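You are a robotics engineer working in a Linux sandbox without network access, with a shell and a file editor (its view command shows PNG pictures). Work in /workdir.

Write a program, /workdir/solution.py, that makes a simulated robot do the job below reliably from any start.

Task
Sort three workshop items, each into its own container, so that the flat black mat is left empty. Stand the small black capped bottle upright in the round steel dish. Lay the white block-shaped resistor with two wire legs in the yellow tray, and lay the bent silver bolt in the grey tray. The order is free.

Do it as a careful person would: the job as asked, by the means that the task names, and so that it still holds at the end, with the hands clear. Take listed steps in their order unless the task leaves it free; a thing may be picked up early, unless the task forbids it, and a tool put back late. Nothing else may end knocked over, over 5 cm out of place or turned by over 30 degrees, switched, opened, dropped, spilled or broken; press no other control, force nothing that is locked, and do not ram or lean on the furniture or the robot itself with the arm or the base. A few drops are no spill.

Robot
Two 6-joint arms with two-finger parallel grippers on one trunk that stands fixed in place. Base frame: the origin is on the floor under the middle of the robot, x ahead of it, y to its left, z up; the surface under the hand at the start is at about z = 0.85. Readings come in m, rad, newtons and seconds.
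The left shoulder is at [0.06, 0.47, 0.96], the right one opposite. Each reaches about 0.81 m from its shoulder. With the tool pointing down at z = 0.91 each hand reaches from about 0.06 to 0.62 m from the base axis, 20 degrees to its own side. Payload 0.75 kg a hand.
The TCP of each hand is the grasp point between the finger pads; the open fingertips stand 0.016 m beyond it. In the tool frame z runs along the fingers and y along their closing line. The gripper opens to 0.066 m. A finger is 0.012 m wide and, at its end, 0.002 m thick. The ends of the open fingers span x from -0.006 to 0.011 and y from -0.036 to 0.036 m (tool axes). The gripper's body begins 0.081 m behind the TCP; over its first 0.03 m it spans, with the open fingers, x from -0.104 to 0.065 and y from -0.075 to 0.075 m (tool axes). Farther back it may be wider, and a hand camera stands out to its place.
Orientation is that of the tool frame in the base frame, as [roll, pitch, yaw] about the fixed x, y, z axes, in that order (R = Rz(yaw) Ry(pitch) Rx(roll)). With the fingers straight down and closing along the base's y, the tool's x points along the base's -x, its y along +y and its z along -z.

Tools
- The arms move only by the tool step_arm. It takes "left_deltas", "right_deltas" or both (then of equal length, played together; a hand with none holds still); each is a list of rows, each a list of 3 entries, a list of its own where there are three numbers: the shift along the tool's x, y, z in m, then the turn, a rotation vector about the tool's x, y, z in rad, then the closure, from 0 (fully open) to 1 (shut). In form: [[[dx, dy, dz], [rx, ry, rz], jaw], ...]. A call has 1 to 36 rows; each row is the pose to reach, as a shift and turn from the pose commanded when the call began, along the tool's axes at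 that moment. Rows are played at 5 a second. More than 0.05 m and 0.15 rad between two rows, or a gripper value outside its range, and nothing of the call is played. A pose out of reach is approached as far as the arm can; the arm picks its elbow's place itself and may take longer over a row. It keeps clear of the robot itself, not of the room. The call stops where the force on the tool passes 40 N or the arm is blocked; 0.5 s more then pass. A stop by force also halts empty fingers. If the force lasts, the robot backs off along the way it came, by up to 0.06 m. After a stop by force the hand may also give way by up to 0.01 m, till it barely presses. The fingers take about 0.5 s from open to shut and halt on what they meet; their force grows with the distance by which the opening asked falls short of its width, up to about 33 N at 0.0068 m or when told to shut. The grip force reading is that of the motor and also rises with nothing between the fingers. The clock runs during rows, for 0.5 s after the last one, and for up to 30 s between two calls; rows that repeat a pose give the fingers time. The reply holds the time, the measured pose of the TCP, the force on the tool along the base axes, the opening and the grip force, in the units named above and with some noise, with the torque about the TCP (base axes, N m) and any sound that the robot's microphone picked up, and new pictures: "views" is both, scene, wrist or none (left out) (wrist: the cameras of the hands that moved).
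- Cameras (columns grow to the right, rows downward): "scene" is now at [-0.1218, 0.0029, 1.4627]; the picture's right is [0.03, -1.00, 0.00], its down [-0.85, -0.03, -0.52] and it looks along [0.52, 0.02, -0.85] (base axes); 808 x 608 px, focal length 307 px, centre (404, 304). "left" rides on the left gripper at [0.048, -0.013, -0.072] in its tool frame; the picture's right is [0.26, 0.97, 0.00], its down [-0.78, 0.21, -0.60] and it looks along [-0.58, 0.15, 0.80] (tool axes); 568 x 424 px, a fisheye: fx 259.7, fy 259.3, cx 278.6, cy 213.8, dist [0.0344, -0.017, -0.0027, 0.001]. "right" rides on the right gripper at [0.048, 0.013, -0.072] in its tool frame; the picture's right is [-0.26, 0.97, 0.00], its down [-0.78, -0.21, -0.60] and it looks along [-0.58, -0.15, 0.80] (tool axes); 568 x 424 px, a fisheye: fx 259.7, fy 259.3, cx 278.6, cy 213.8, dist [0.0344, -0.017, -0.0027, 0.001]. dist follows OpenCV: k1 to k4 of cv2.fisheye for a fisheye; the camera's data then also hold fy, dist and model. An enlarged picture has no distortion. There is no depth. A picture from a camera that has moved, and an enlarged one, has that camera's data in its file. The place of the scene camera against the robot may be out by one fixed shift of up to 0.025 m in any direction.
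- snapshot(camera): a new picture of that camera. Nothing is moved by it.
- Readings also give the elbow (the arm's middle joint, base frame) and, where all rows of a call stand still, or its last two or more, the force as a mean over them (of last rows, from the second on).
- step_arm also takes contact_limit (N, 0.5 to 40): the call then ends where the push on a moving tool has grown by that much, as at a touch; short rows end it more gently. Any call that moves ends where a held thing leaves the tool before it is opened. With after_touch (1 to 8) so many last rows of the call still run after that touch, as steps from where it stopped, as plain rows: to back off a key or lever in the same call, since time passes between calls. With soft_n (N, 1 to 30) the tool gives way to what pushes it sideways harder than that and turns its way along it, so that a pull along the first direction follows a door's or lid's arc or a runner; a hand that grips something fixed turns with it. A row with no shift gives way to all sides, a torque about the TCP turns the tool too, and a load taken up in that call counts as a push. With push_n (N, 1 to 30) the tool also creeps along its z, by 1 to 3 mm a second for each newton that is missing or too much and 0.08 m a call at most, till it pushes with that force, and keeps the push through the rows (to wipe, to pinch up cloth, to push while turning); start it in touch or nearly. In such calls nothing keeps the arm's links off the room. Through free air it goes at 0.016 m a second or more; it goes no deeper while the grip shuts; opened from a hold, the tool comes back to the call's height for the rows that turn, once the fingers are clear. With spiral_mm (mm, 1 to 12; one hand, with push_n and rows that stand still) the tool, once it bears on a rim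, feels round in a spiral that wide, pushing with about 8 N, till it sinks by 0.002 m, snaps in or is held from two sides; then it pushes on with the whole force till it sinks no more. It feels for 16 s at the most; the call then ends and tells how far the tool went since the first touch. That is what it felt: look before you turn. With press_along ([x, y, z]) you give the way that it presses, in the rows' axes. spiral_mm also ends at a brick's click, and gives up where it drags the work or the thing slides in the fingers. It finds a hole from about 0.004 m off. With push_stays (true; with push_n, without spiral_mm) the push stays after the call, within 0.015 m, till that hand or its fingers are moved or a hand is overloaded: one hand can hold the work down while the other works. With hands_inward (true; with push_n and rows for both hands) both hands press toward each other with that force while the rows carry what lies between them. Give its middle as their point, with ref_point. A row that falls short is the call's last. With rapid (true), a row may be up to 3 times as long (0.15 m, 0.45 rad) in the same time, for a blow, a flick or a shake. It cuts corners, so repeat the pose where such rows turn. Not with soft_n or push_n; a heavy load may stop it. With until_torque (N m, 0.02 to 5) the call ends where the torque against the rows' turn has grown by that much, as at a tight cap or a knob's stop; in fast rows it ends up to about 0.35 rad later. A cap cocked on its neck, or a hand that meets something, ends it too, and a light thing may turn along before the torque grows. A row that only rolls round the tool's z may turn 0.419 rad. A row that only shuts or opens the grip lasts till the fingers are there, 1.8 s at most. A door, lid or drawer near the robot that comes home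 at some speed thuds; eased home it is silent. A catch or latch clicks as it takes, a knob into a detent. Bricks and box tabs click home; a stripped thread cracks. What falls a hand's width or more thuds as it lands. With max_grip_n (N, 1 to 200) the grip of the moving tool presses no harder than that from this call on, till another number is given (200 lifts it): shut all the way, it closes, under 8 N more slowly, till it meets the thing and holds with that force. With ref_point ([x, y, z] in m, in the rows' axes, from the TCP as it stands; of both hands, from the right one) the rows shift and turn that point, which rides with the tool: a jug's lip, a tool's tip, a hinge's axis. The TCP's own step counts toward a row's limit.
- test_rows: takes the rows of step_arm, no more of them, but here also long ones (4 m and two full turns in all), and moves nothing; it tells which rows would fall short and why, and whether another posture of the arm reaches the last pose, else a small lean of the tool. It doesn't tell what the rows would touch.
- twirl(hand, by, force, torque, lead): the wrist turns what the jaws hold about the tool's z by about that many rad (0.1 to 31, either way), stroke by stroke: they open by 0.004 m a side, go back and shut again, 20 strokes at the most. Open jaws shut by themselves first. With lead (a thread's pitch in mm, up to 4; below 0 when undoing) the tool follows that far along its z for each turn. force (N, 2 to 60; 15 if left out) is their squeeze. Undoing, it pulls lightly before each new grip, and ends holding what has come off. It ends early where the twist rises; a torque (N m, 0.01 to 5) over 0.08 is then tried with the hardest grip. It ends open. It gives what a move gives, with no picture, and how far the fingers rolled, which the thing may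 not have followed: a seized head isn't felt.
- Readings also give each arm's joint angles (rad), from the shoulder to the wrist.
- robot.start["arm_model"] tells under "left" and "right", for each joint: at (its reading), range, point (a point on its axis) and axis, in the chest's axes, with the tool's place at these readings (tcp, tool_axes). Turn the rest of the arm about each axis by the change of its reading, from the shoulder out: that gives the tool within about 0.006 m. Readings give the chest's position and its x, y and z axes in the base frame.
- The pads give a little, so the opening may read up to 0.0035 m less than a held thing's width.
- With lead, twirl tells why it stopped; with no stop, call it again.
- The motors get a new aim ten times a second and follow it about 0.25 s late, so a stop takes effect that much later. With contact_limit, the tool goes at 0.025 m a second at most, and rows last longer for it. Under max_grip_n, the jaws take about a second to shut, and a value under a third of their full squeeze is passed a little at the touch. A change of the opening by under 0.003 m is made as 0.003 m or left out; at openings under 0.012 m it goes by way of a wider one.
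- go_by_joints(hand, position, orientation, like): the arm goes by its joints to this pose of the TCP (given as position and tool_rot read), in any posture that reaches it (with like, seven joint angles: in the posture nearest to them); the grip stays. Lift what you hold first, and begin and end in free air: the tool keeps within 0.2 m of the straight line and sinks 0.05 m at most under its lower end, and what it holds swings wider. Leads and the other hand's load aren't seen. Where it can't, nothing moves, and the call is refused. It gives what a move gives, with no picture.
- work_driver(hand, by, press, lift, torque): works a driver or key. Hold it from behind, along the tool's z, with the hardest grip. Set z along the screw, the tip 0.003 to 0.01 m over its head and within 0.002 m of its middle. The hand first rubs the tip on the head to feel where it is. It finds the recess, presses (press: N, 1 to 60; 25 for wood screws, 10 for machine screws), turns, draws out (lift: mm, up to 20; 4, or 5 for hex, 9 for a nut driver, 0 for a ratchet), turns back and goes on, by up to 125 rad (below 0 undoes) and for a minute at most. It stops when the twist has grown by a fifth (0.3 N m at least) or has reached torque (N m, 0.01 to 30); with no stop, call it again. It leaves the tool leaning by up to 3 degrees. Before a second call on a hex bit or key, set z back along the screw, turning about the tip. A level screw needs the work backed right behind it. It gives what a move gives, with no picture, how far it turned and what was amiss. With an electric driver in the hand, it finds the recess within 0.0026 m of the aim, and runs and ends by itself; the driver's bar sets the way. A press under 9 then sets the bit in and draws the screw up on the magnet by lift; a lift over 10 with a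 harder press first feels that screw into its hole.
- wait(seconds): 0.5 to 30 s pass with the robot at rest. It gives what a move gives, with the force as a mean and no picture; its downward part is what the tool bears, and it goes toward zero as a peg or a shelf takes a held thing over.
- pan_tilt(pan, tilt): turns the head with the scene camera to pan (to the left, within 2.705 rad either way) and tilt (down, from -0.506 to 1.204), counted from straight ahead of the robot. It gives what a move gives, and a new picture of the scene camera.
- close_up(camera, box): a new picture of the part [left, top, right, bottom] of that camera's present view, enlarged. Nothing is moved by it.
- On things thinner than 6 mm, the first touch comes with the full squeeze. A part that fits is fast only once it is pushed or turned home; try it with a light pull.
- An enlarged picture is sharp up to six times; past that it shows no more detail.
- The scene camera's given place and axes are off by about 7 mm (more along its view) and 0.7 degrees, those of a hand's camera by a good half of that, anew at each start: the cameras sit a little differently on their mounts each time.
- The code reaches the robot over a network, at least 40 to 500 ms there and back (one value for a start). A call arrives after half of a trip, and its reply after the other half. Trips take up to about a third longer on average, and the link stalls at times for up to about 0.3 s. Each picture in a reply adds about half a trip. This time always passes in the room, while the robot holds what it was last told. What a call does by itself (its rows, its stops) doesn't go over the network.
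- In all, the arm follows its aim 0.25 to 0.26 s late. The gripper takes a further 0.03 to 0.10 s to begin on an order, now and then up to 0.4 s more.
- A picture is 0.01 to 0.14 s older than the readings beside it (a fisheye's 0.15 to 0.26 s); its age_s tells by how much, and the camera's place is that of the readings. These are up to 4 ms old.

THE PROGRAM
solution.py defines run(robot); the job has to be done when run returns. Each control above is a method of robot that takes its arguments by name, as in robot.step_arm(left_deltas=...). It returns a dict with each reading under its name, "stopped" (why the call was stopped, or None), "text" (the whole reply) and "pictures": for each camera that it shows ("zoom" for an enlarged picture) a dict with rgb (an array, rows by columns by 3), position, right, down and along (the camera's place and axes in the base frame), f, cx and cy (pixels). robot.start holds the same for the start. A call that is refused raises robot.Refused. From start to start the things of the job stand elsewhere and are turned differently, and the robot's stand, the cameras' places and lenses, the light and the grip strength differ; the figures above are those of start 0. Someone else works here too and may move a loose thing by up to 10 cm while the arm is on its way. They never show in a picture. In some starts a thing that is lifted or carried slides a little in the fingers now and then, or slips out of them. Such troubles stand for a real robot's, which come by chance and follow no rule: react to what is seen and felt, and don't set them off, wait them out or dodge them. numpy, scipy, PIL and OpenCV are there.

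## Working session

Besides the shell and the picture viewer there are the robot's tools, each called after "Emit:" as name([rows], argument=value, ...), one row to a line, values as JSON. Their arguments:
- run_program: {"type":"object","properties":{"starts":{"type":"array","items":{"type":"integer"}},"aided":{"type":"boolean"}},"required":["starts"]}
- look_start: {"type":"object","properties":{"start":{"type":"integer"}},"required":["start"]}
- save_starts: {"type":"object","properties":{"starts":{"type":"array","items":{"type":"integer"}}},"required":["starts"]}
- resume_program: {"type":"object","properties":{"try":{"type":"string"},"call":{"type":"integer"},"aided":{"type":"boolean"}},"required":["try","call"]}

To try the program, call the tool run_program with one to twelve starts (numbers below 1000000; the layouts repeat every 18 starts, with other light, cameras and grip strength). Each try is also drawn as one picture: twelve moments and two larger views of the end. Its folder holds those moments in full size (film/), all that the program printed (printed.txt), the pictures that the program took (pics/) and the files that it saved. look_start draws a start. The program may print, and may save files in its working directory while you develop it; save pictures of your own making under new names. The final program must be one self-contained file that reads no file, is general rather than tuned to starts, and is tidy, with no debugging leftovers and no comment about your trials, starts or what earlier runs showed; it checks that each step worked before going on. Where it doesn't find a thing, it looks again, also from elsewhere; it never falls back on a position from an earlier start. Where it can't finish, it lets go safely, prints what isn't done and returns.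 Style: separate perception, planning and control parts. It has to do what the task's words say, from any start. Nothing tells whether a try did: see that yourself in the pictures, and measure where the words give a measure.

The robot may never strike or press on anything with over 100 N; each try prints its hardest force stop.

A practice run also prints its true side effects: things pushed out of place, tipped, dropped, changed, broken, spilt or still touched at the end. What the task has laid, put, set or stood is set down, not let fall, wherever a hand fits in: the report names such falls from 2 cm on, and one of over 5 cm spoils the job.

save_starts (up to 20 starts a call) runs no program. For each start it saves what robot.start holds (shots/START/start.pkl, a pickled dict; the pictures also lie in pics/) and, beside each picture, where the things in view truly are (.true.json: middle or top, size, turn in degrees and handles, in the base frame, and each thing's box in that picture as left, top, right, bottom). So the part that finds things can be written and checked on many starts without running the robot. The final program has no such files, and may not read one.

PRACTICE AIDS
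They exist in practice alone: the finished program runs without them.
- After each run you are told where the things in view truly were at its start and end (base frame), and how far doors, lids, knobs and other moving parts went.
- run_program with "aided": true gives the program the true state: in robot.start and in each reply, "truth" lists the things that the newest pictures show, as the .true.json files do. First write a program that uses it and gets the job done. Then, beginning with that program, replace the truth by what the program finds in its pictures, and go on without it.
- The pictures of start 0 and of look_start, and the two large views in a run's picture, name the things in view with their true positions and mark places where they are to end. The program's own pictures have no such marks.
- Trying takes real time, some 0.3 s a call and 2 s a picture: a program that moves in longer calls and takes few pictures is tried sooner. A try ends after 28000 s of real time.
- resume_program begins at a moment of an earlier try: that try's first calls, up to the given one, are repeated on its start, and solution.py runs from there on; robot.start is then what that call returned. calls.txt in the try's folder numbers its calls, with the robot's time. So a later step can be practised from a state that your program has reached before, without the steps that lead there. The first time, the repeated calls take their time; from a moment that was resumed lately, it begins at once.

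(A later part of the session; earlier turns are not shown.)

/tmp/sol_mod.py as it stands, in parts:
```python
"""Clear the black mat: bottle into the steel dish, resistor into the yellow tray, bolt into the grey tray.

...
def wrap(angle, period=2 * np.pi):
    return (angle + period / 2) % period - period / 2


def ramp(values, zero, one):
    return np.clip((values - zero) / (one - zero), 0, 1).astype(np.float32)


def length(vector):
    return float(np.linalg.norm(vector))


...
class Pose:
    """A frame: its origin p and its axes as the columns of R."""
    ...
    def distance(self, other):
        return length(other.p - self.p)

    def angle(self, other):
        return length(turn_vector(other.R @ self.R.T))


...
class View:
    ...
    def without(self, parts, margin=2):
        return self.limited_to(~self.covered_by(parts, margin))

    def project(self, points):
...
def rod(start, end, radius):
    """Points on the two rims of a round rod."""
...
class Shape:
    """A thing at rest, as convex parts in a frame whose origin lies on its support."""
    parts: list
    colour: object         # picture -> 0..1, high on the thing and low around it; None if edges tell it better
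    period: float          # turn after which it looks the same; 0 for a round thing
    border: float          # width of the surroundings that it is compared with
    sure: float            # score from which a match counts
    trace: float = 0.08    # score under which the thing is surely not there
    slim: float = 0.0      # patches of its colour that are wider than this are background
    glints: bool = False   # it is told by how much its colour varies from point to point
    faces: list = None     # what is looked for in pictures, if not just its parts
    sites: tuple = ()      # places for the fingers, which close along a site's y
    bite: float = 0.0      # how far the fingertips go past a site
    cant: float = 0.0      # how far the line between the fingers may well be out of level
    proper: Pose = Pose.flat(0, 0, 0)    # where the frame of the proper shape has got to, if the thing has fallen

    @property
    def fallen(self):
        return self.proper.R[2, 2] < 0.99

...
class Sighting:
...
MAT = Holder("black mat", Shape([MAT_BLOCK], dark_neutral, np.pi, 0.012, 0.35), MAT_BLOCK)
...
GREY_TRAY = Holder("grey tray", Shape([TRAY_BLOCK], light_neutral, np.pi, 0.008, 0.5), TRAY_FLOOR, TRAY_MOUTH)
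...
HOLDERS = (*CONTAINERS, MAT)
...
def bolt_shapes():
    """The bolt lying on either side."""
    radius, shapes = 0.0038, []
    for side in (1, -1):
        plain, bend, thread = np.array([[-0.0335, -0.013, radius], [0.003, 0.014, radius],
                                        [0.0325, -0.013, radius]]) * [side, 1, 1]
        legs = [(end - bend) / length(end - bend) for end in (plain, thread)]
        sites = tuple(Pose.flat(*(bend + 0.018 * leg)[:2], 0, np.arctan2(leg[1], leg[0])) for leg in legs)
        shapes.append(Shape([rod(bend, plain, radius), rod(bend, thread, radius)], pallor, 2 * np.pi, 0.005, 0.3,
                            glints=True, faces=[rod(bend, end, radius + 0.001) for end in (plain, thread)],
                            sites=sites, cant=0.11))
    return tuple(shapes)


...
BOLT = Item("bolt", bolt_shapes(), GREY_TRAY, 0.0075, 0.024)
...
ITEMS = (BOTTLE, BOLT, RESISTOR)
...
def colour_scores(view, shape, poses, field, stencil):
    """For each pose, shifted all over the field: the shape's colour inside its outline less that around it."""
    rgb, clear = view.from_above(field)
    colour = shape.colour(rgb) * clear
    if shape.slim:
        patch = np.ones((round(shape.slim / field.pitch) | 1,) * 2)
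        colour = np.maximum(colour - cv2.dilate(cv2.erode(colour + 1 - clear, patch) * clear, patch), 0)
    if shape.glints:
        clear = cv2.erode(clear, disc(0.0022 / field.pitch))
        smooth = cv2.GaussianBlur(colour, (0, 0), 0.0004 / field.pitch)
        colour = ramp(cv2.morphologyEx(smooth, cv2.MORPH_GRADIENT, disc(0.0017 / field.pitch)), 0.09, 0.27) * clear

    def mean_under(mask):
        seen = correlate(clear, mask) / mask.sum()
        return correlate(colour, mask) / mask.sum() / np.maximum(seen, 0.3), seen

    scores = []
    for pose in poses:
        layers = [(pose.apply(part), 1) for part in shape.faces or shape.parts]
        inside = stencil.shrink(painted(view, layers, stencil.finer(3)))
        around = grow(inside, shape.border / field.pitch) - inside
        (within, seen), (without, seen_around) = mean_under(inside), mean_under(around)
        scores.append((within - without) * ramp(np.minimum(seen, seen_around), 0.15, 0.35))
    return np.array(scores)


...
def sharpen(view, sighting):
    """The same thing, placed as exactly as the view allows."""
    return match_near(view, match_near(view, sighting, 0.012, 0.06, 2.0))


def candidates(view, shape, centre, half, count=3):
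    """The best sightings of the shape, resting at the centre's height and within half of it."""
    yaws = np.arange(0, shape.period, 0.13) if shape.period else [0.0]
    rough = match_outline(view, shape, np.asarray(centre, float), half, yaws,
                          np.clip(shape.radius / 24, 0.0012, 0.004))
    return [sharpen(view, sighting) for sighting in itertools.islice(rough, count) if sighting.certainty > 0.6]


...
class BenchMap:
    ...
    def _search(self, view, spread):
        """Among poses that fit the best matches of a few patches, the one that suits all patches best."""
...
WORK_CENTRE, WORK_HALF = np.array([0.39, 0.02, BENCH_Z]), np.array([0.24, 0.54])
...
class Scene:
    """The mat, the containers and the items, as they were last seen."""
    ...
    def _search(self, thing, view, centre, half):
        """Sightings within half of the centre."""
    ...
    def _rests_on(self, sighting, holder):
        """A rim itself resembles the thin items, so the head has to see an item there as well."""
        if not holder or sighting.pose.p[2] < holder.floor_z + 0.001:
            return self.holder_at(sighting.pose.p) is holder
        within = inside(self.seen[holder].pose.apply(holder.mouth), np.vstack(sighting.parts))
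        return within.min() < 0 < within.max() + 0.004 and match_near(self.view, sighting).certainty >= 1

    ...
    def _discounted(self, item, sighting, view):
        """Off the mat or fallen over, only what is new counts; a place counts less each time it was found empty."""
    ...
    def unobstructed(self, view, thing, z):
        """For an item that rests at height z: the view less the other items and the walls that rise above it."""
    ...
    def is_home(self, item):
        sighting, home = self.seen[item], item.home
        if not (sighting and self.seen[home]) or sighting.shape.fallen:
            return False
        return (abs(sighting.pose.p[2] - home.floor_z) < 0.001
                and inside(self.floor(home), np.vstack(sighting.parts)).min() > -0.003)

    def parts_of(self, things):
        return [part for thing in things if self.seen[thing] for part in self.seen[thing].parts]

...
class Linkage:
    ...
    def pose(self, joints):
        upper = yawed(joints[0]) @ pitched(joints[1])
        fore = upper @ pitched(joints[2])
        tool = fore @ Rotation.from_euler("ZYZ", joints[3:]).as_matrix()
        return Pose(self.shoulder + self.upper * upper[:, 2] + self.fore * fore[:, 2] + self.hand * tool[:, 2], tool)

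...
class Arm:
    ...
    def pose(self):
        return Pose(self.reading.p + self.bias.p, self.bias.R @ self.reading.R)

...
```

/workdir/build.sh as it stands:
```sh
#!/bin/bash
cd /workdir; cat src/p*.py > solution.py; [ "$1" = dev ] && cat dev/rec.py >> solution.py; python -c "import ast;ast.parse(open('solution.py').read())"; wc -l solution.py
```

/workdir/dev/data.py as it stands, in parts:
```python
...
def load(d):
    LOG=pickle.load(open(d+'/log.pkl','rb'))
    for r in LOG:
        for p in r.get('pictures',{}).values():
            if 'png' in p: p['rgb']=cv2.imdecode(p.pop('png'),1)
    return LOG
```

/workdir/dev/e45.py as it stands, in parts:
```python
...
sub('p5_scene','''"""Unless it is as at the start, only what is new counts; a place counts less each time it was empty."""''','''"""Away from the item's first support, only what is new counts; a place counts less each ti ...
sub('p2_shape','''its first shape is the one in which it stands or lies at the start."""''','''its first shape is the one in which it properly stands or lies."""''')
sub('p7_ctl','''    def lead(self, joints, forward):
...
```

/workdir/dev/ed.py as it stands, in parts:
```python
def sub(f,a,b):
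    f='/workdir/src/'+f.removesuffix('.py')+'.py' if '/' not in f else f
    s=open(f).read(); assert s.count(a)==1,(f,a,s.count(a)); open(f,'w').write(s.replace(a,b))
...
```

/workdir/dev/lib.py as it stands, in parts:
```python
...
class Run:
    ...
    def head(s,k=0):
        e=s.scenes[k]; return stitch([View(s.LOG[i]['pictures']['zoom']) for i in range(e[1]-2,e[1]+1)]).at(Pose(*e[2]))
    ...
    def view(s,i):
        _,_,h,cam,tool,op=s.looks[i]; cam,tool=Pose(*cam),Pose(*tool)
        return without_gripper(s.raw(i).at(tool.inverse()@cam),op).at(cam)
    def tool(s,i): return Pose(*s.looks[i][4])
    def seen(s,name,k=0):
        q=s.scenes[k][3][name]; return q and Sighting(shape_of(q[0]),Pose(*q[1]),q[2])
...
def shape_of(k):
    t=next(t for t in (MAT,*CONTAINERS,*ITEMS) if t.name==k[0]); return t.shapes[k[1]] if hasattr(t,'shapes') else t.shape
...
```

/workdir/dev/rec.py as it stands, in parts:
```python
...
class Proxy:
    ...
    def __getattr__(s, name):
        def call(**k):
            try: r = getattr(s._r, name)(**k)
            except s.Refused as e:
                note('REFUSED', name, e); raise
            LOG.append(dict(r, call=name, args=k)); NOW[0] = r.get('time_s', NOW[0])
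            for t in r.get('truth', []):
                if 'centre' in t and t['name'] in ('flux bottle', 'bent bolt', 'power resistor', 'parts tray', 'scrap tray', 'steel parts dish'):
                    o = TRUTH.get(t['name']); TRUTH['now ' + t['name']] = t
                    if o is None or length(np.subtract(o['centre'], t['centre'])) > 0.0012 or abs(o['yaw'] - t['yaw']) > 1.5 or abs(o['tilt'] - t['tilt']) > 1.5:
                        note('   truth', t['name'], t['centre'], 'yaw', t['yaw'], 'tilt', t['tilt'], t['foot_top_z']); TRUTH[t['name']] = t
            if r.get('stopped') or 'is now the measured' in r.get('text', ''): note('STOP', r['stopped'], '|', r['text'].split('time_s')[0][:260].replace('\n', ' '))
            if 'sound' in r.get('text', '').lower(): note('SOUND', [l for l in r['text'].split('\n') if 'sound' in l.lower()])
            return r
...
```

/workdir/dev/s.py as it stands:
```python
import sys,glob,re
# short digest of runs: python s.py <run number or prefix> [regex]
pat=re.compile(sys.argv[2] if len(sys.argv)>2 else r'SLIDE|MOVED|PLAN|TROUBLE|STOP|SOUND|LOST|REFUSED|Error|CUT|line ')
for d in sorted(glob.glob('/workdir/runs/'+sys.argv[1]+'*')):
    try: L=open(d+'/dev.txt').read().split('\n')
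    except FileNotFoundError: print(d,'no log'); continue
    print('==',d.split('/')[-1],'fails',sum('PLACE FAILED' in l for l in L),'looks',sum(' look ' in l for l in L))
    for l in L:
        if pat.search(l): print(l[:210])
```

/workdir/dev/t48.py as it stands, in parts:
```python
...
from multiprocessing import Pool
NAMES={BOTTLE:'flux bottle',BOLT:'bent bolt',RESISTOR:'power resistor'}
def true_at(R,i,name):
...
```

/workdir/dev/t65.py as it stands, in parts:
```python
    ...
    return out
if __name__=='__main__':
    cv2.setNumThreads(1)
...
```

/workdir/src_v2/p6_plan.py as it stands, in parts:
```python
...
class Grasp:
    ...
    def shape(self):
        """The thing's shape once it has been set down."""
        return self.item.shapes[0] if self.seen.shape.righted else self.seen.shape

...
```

View /tmp/a.png

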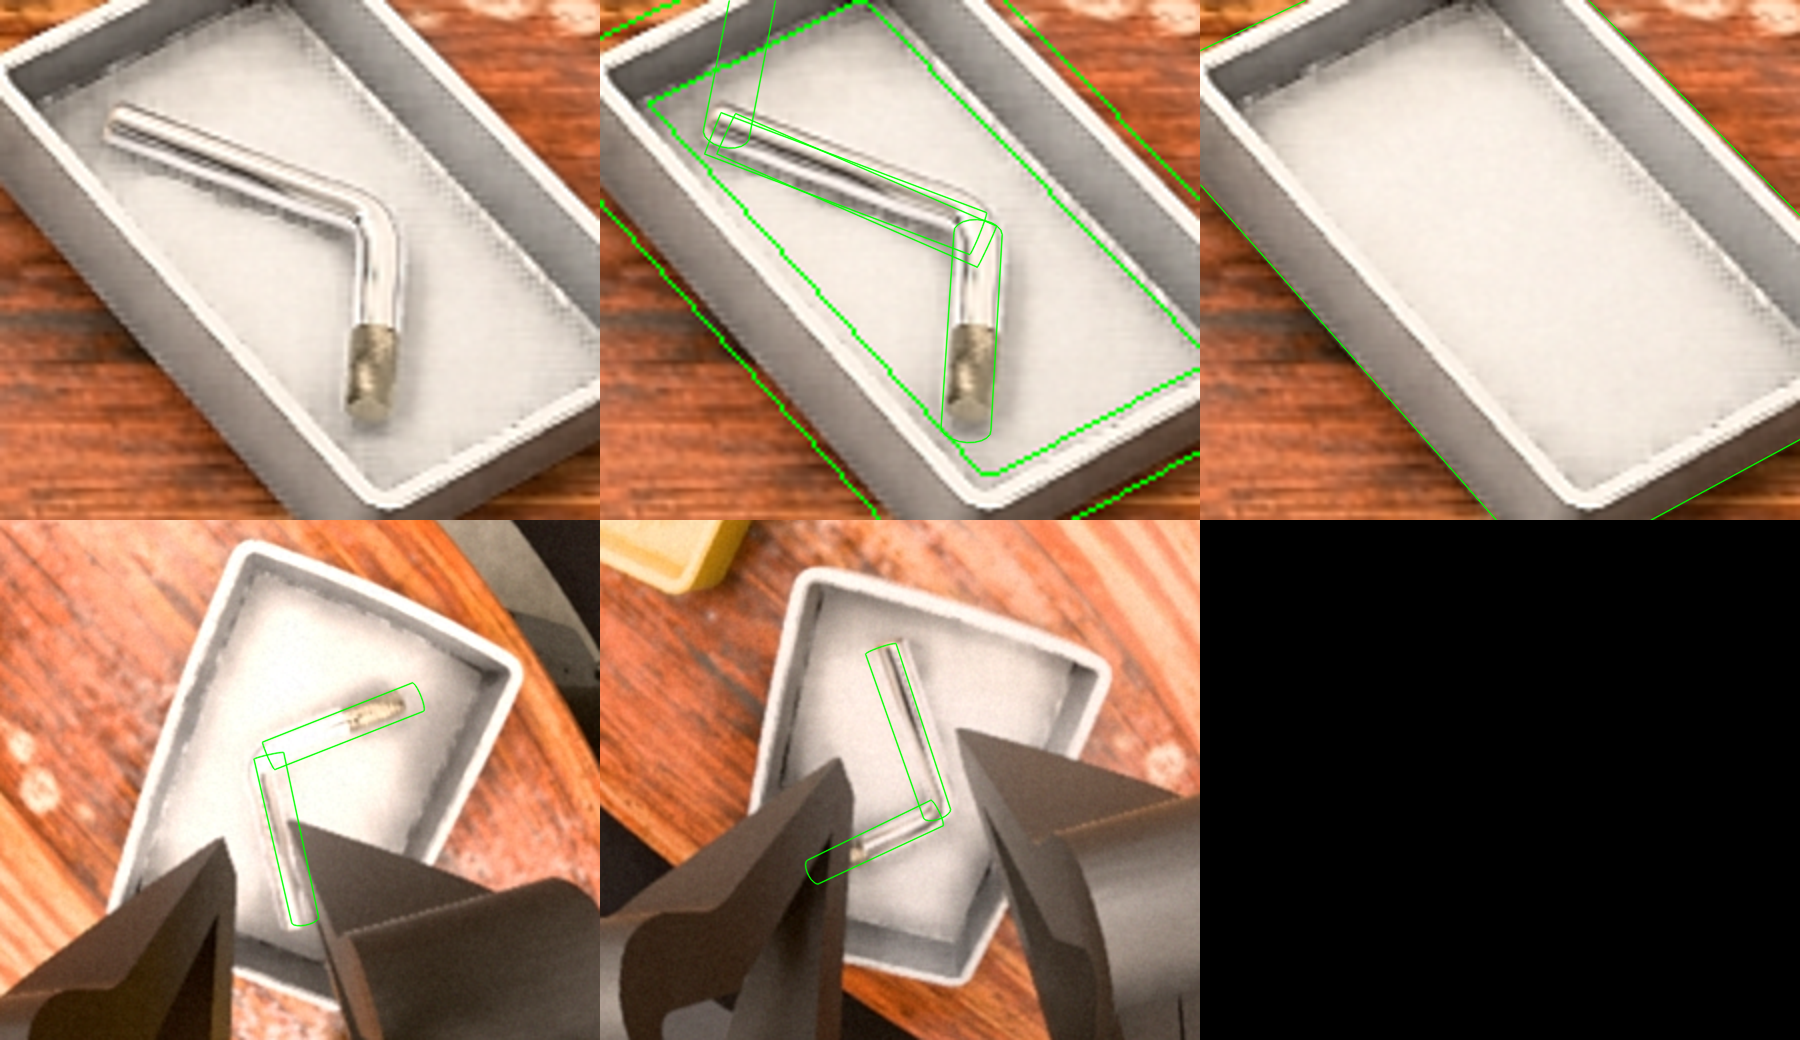

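```bash
cd /workdir; nproc; free -g | head -2; for p in $(ls runs | cut -d_ -f1 | sort -u); do echo -n "$p: $(ls -d runs/${p}_* | wc -l) ev $(ls runs/${p}_*/ev.pkl 2>/dev/null | wc -l); "; done; echo; cat dev/data.py; cat dev/ed.py; cat dev/sab2.py | head -60
```

```text
2
               total        used        free      shared  buff/cache   available
Mem:               3           0           3           0           0           3
002: 1 ev 0; 003: 2 ev 0; 004: 7 ev 0; 005: 1 ev 1; 006: 4 ev 4; 007: 8 ev 8; 008: 10 ev 10; 009: 5 ev 5; 010: 6 ev 6; 011: 12 ev 12; 012: 12 ev 12; 013: 6 ev 6; 014: 8 ev 8; 015: 8 ev 8; 016: 12 ev 12; 017: 10 ev 10; 018: 6 ev 6; 019: 6 ev 6; 020: 12 ev 0; 021: 1 ev 1; 
import pickle,cv2,glob
def load(d):
    LOG=pickle.load(open(d+'/log.pkl','rb'))
    for r in LOG:
        for p in r.get('pictures',{}).values():
            if 'png' in p: p['rgb']=cv2.imdecode(p.pop('png'),1)
    return LOG
def sub(f,a,b):
    f='/workdir/src/'+f.removesuffix('.py')+'.py' if '/' not in f else f
    s=open(f).read(); assert s.count(a)==1,(f,a,s.count(a)); open(f,'w').write(s.replace(a,b))
def between(f,a,b,new):
    """replace from the start of a up to (not including) b"""
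    f='/workdir/src/'+f.removesuffix('.py')+'.py' if '/' not in f else f
    s=open(f).read(); assert s.count(a)==1,(f,a,s.count(a)); i=s.index(a); j=s.index(b,i+1) if b else len(s); open(f,'w').write(s[:i]+new+s[j:])

# ---- development: staged drops over the rim of the tray ----
DONE = set()
@hook(Transfer, '_set_down')
def _(old, s, goal, container=None):
    a = s.arm
    if container and s.item is not BOTTLE and s.item not in DONE:
        DONE.add(s.item)
        rng = np.random.default_rng(int(LOG[0]['pictures']['scene']['rgb'][::7, ::7].sum()) + len(DONE))
        tray = s.scene.seen[container].pose
        way = (s.seen.pose.p - tray.p) * [1, 1, 0]; way = yawed(rng.uniform(-0.5, 0.5)) @ way / length(way)
        local = np.abs(way @ tray.R)[:2]; dist = min(np.array([0.0485, 0.0335]) / np.maximum(local, 1e-3)) + rng.uniform(-0.012, 0.006)
        g = goal.raised(container.depth + s.grasp.headroom).shifted(way * dist)
        s._travel(g, np.vstack([gripper_points(s.item.width), *s.load]), s.grasp.headroom); note('STAGED DROP', s.item.name)
        a.set_opening(s.item.width + 0.006); a.move(a.pose.raised(0.02)); a.set_opening(0.0)
    old(s, goal, container)
```

```bash
cd /workdir/dev; cp -r ../src ../src_v3b; python - <<'E'
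from ed import *
sub('p2_shape',"""    glints: bool = False   # it is told by how much its colour varies from point to point
""","""    glints: bool = False   # it is told by how much its colour varies from point to point
    whole: float = 0.0     # how much a match loses by being partly hidden, if one part may pass for another
""")
sub('p2_shape',"""        scores.append((within - without) * ramp(np.minimum(seen, seen_around), 0.15, 0.35))
""","""        weight = ramp(np.minimum(seen, seen_around), 0.15, 0.35) * (1 - shape.whole * (1 - seen))
        scores.append((within - without) * weight)
""")
E
cat > mk_tray.py <<'E'
from lib import *
import copy,os
# cases: head and hand views with the bolt truly in or at the grey tray
out=[]
def cut(v,c,r):
    u=v.project(c).astype(int); x0,y0=np.maximum(u-r,0); w=copy.copy(v); w.rgb=v.rgb[y0:u[1]+r,x0:u[0]+r].copy(); w.clear=v.clear[y0:u[1]+r,x0:u[0]+r].copy(); w.centre=v.centre-[x0,y0]; return w
for d in sorted(glob.glob('/workdir/runs/0[012]*')):
    if d.split('/')[-1]<'009' or not os.path.exists(d+'/ev.pkl'): continue
    try: R=Run(d); h0=R.head(0)
    except Exception as e: print(d,'skip',repr(e)[:60]); continue
    def tr(name,i):
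        for r in R.LOG[i::-1]:
            for t in r.get('truth',[]):
                if t['name']==name and 'centre' in t: return t
    if not tr('bent bolt',len(R.LOG)-1): continue
    for k,e in enumerate(R.scenes):
        b,g=tr('bent bolt',e[1]),tr('scrap tray',e[1]); G=R.seen('grey tray',k)
        if not(b and g and G) or length(np.subtract(b['centre'],g['centre'])[:2])>0.07 or b['foot_top_z'][0]>0.875: continue
        v=R.head(k); a=cut(v,G.pose.p,260); f=cut(h0,G.pose.p,260); f.pose=a.pose
        out.append(dict(run=d.split('/')[-1],i=e[1],kind='head',view=a,first=f,tray=(G.pose.p,G.pose.R),b=b,g=g))
    for i in R.looks:
        b,g=tr('bent bolt',i),tr('scrap tray',i); ks=[k for k,e in enumerate(R.scenes) if e[1]<i]; G=R.seen('grey tray',ks[-1])
        if not(b and g and G) or length(np.subtract(b['centre'],g['centre'])[:2])>0.05 or b['foot_top_z'][0]>0.853 or R.looks[i][5]<0.011: continue
        v=R.view(i)
        if length((v.pose.p-G.pose.p)[:2])>0.09: continue
        out.append(dict(run=d.split('/')[-1],i=i,kind='hand',view=v,first=cut(h0,G.pose.p,260),tray=(G.pose.p,G.pose.R),b=b,g=g))
print(len(out),sum(c['kind']=='head' for c in out))
pickle.dump(out,open('/tmp/tray.pkl','wb'))
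E
time python mk_tray.py
```

```text
377 252
real	1m15.187s
user	1m30.209s
sys	0m4.140s
```

```bash
cd /workdir/dev; cat > t71.py <<'E'
from lib import *
import multiprocessing as mp
cv2.setNumThreads(1)
C=pickle.load(open('/tmp/tray.pkl','rb'))
def mk(c):
    sc=Scene.__new__(Scene); sc.first=c['first']; sc.view=c['view'] if c['kind']=='head' else c['first']
    sc.seen=dict.fromkeys((*HOLDERS,*ITEMS)); sc.witnessed={}; sc.doubts=[]; sc.handled=set()
    sc.seen[GREY_TRAY]=Sighting(GREY_TRAY.shape,Pose(*c['tray']),1); return sc
def ev(a):
    k,w=a; c=C[k]; sc=mk(c)
    for s in BOLT.shapes: s.whole=w
    G=sc.seen[GREY_TRAY].pose; shown=sc.unobstructed(c['view'],BOLT,0.852)
    S=[sc._discounted(BOLT,q,shown) for sh in BOLT.shapes for q in candidates(shown,sh,np.r_[G.p[:2],0.852],GREY_TRAY.shape.radius) if sc._rests_on(q,GREY_TRAY)]
    tp=np.array(c['b']['centre'])+G.p-c['g']['centre']; ty=np.radians(c['b']['yaw']+92)
    res=[]
    for q in S:
        ok=length((q.pose.p-tp)[:2])<0.009 and abs(wrap(q.pose.yaw-ty))<0.3
        sc.seen[BOLT]=q; res.append((q.score,ok,bool(sc.is_home(BOLT))))
    return res
if __name__=='__main__':
    out={}
    for w in map(float,sys.argv[1:]):
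        with mp.Pool(2) as p: out[w]=r=p.map(ev,[(k,w) for k in range(len(C))])
        for kind in ('head','hand'):
            flat=[(c,x) for c,x in zip(C,r) if c['kind']==kind and c['b']['foot_top_z'][1]<0.8625 and c['b']['foot_top_z'][0]<0.852 and length(np.subtract(c['b']['centre'],c['g']['centre'])[:2])<0.03]
            true=np.array([max([s for s,ok,h in x if ok],default=0) for c,x in flat]); hm=np.array([max([s for s,ok,h in x if h],default=0) for c,x in flat]); false=np.array([max([s for s,ok,h in x if not h and not ok],default=0) for c,x in flat])
            print(w,kind,len(flat),'true pct',np.percentile(true,[0,2,10,50]),'home pct',np.percentile(hm,[0,2,10,50]),'margin pct',np.percentile(hm-false,[0,2,10,25,50]),'wrong',np.sum((false>hm)&(false>0.3)),'unseen',np.sum(np.maximum(hm,false)<0.3))
        prop=[(c,x) for c,x in zip(C,r) if c['kind']=='head' and c['b']['foot_top_z'][1]>0.868]
        print('  propped',len(prop),[(c['run'][:3]+c['run'][9:],'%.2f'%max(x)[0],'H' if max(x)[2] else '') for c,x in prop if x])
    pickle.dump(out,open('/tmp/t71.pkl','wb'))
E
time python t71.py 0 0.5 0.8
```

```text
0.0 head 202 true pct [0.   0.   0.42 0.58] home pct [0.   0.   0.42 0.58] margin pct [-0.56 -0.53 -0.02  0.03  0.08] wrong 31 unseen 0
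0.0 hand 101 true pct [0. 0. 0. 0.] home pct [0. 0. 0. 0.] margin pct [-0.68 -0.55 -0.36 -0.24  0.  ] wrong 20 unseen 55
  propped 44 [('017110', '0.24', ''), ('017110', '0.25', ''), ('017110', '0.25', ''), ('017110', '0.25', ''), ('017110', '0.26', ''), ('017110', '0.25', ''), ('017115', '0.44', ''), ('017115', '0.43', ''), ('017115', '0.43', ''), ('018118', '0.54', ''), ('018118', '0.54', ''), ('018118', '0.54', ''), ('018118', '0.56', ''), ('018118', '0.55', ''), ('018118', '0.55', ''), ('018118', '0.54', ''), ('018118', '0.55', ''), ('018118', '0.54', ''), ('018118', '0.55', ''), ('018118', '0.54', ''), ('018118', '0.54', ''), ('018120', '0.47', ''), ('018121', '0.49', ''), ('018121', '0.53', ''), ('018121', '0.53', ''), ('018121', '0.53', ''), ('018123', '0.57', ''), ('018123', '0.63', '')]
0.5 head 202 true pct [0.   0.39 0.47 0.57] home pct [0.   0.39 0.47 0.57] margin pct [-0.42  0.03  0.05  0.09  0.16] wrong 2 unseen 0
0.5 hand 101 true pct [0. 0. 0. 0.] home pct [0. 0. 0. 0.] margin pct [-0.48 -0.31 -0.17  0.    0.  ] wrong 4 unseen 54
  propped 44 [('017115', '0.39', ''), ('017115', '0.38', ''), ('017115', '0.38', ''), ('018118', '0.36', ''), ('018118', '0.36', ''), ('018118', '0.36', ''), ('018118', '0.37', ''), ('018118', '0.37', ''), ('018118', '0.37', ''), ('018118', '0.35', ''), ('018118', '0.37', ''), ('018118', '0.36', ''), ('018118', '0.36', ''), ('018118', '0.36', ''), ('018118', '0.36', ''), ('018121', '0.44', ''), ('018121', '0.42', ''), ('018121', '0.42', ''), ('018121', '0.42', ''), ('018123', '0.47', 'H'), ('018123', '0.49', '')]
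0.8 head 202 true pct [0.35 0.42 0.47 0.55] home pct [0.35 0.42 0.47 0.55] margin pct [0.04 0.05 0.08 0.13 0.2 ] wrong 0 unseen 0
0.8 hand 101 true pct [0. 0. 0. 0.] home pct [0. 0. 0. 0.] margin pct [-0.39 -0.23  0.    0.    0.  ] wrong 1 unseen 62
  propped 44 [('017115', '0.36', ''), ('017115', '0.35', ''), ('017115', '0.35', ''), ('018118', '0.23', ''), ('018118', '0.23', ''), ('018118', '0.23', ''), ('018118', '0.23', ''), ('018118', '0.24', ''), ('018118', '0.24', ''), ('018118', '0.23', ''), ('018118', '0.24', ''), ('018118', '0.23', ''), ('018118', '0.24', ''), ('018118', '0.23', ''), ('018118', '0.23', ''), ('018121', '0.40', ''), ('018121', '0.38', ''), ('018121', '0.38', ''), ('018121', '0.38', ''), ('018123', '0.41', ''), ('018123', '0.41', '')]
real	4m51.977s
user	9m26.131s
sys	0m4.898s
```

```bash
cd /workdir/dev; cat > t72.py <<'E'
from lib import *
import multiprocessing as mp, os
cv2.setNumThreads(1)
def setw(w):
    for s in BOLT.shapes: s.whole=w
def one(d):
    R=Run(d); out=[]
    for e in R.EV:
        if e[0]=='follow' and e[2][0]=='bolt' and e[1] in R.looks:
            i=e[1]; k=[k for k,s in enumerate(R.scenes) if s[1]<i][-1]
            sc=Scene.__new__(Scene); sc.seen={t:R.seen(t.name,k) for t in (*HOLDERS,*ITEMS)}
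            s=Sighting(shape_of(e[2]),Pose(*e[3]),0); v=sc.unobstructed(R.view(i),BOLT,s.pose.p[2]); r=[]
            for w in (0,0.8): setw(w); r.append(sharpen(v,s))
            out.append((d[-12:],i,round(s.pose.p[2],3),R.tool(i).p[2],r[0].score,r[1].score,1e3*r[0].pose.distance(r[1].pose),np.degrees(r[0].pose.angle(r[1].pose)),1e3*r[0].pose.distance(s.pose),1e3*r[1].pose.distance(s.pose)))
    h=R.head(0); sc=Scene.__new__(Scene); sc.seen={t:R.seen(t.name,0) for t in (*HOLDERS,*ITEMS)}; r=[]
    v=sc.unobstructed(h,BOLT,MAT.floor_z)
    for w in (0,0.8):
        setw(w); r.append(sorted([q for sh in BOLT.shapes for q in candidates(v,sh,np.r_[sc.seen[MAT].pose.p[:2],MAT.floor_z],MAT.shape.radius)],key=lambda q:-q.score))
    return out,(d[-12:],[(BOLT.shapes.index(x[0].shape),round(x[0].score,2),round(x[0].score-x[1].score,2) if len(x)>1 else 1) for x in r],round(1e3*r[0][0].pose.distance(r[1][0].pose),1))
if __name__=='__main__':
    ds=[d for d in sorted(glob.glob('/workdir/runs/0[12]*')) if d.split('/')[-1][:3] in ('011','012','016','019','021')]
    with mp.Pool(2) as p: r=p.map(one,ds)
    A=[x for o,_ in r for x in o]
    for z in sorted({a[2] for a in A}):
        B=np.array([a[3:] for a in A if a[2]==z]); print('z',z,len(B))
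        for n,c in zip(('s0','s8','dpos','dang','move0','move8'),B.T[1:]): print('  ',n,np.percentile(c,[0,5,25,50,75,95,100]),'<0.3:',np.sum(c<0.3) if n[0]=='s' else '')
    print([a for a in A if a[6]>2 and max(a[4:6])>0.3])
    H=[h for _,h in r]; print(np.percentile([h[1][0][1] for h in H],[0,10,50]),np.percentile([h[1][1][1] for h in H],[0,10,50]),'margins',np.percentile([h[1][0][2] for h in H],[0,10,50]),np.percentile([h[1][1][2] for h in H],[0,10,50]),max(h[2] for h in H),[h for h in H if h[1][0][0]!=h[1][1][0]])
E
time python t72.py
```

```text
z 0.852 43
   s0 [0.25 0.28 0.39 0.46 0.53 0.57 0.67] <0.3: 4
   s8 [0.18 0.25 0.32 0.38 0.48 0.53 0.59] <0.3: 7
   dpos [0.03 0.06 0.18 0.34 0.62 2.22 3.19] <0.3: 
   dang [0.01 0.06 0.17 0.78 1.21 4.19 8.16] <0.3: 
   move0 [0.59 0.81 1.99 2.88 4.61 6.66 7.32] <0.3: 
   move8 [0.68 0.85 2.16 3.3  4.65 6.98 7.84] <0.3: 
z 0.859 189
   s0 [0.64 0.68 0.73 0.77 0.8  0.85 0.87] <0.3: 0
   s8 [0.44 0.49 0.71 0.77 0.8  0.84 0.87] <0.3: 0
   dpos [0.   0.   0.   0.   0.03 0.49 1.19] <0.3: 
   dang [0.   0.   0.   0.   0.03 0.69 1.66] <0.3: 
   move0 [0.01 0.06 0.19 0.34 0.55 1.19 8.61] <0.3: 
   move8 [0.01 0.07 0.18 0.33 0.62 1.16 8.61] <0.3: 
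[('/012_start74', 81, np.float64(0.852), np.float64(0.9008815524210922), 0.4328937530517578, 0.4414060115814209, 2.3207690310563933, np.float64(4.275567827211041), 4.5879801815871835, 2.8650891826918716), ('/012_start81', 82, np.float64(0.852), np.float64(0.8990521503111989), 0.5533696413040161, 0.4177863597869873, 3.1913623179147796, np.float64(8.158251766947073), 4.088603289314434, 0.9604135758508591), ('/016_start97', 71, np.float64(0.852), np.float64(0.9121679406280947), 0.34656018018722534, 0.30681487917900085, 2.2582524283476766, np.float64(4.4762022520517055), 4.52765355628975, 4.574741839933044)]
[0.59 0.65 0.7 ] [0.59 0.65 0.7 ] margins [0.06 0.06 0.08] [0.06 0.06 0.08] 0.0 []
real	0m41.125s
user	1m10.416s
sys	0m1.124s
```

```bash
cd /workdir/dev; python - <<'E'
from ed import *
sub('p2_shape',"""                            glints=True, faces=[rod(bend, end, radius + 0.001) for end in (plain, thread)],
                            sites=sites, cant=0.11))""","""                            glints=True, whole=0.8, sites=sites, cant=0.11,
                            faces=[rod(bend, end, radius + 0.001) for end in (plain, thread)]))""")
E
cat > t73.py <<'E'
from lib import *
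import multiprocessing as mp, os
cv2.setNumThreads(1)
def one(d):
    R=Run(d); e=R.scenes[-1]; k=len(R.scenes)-1
    sc=Scene.__new__(Scene); h0=R.head(0); sc.view=R.head(k); sc.witnessed={}; sc.doubts=[]; sc.handled=set(ITEMS)
    sc.seen={t:R.seen(t.name,0) for t in (*HOLDERS,*ITEMS)}; sc.first=h0.without(sc.parts_of(ITEMS),4)
    final={t:R.seen(t.name,k) for t in (*HOLDERS,*ITEMS)}; out=[]
    for it in ITEMS:
        sc.seen=dict(final); sc.seen[it]=None
        S=sc._search(it,sc.view,WORK_CENTRE,WORK_HALF); r=[]
        for q in S: sc.seen[it]=q; r.append((q.certainty,bool(sc.is_home(it))))
        out+= [max([c for c,h in r if h],default=0),max([c for c,h in r if not h],default=0)]
    return d[-12:],out
if __name__=='__main__':
    ds=[d for d in sorted(glob.glob('/workdir/runs/0[12]*')) if d.split('/')[-1][:3] in ('011','012','016','019','021')]
    with mp.Pool(2) as p: r=p.map(one,ds)
    A=np.array([o for _,o in r])
    for j,it in enumerate(ITEMS):
        print(it.name,'home',np.percentile(A[:,2*j],[0,5,25,50]),'other',np.percentile(A[:,2*j+1],[50,75,95,100]),'margin',np.percentile(A[:,2*j]-A[:,2*j+1],[0,5,25,50]),[(n,np.round(o[2*j:2*j+2],2)) for n,o in r if o[2*j]<max(1.1,o[2*j+1]+0.1)])
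E
time python t73.py
```

```text
bottle home [0.   1.67 1.81 1.84] other [1.33 1.38 1.51 1.74] margin [-1.74  0.3   0.45  0.53] [('/012_start78', array([0.  , 1.74]))]
bolt home [1.18 1.48 1.76 1.91] other [1.18 1.27 1.44 1.67] margin [0.32 0.33 0.55 0.67] []
resistor home [1.46 1.47 1.66 1.87] other [0.09 0.18 0.64 0.9 ] margin [0.77 1.01 1.56 1.71] []
real	7m31.089s
user	13m8.677s
sys	0m14.644s
```

```bash
cd /workdir; ./build.sh; awk 'length>120' solution.py; md5sum solution.py; python dev/s.py 012_start78 'TROUBLE|SLIDE' | head; cat runs/012_start78/printed.txt
```

```text
1670 solution.py
28dba3c7bbc21fb0b47955e44a98313c  solution.py
== 012_start78 fails 0 looks 30
[26 69s] SLIDE bottle world [ 82.1 -81.  -89. ] tool [-42.1   1.4 139.5] turn 40 tilt 0 90 op 0.0
[26 69s] TROUBLE the bottle is not in the fingers
[26 69s] TROUBLE the bottle is not in the fingers
[33 80s] TROUBLE the bottle is out of reach
[36 80s] TROUBLE the bottle is out of reach
[110 247s] TROUBLE the bottle is out of reach
Looking again: the bottle is not in the fingers.
Looking again: the bottle is out of reach.
Looking again: the bottle is out of reach.
Looking again: the bottle is out of reach.
Not done: the bottle is not in the steel dish.
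```

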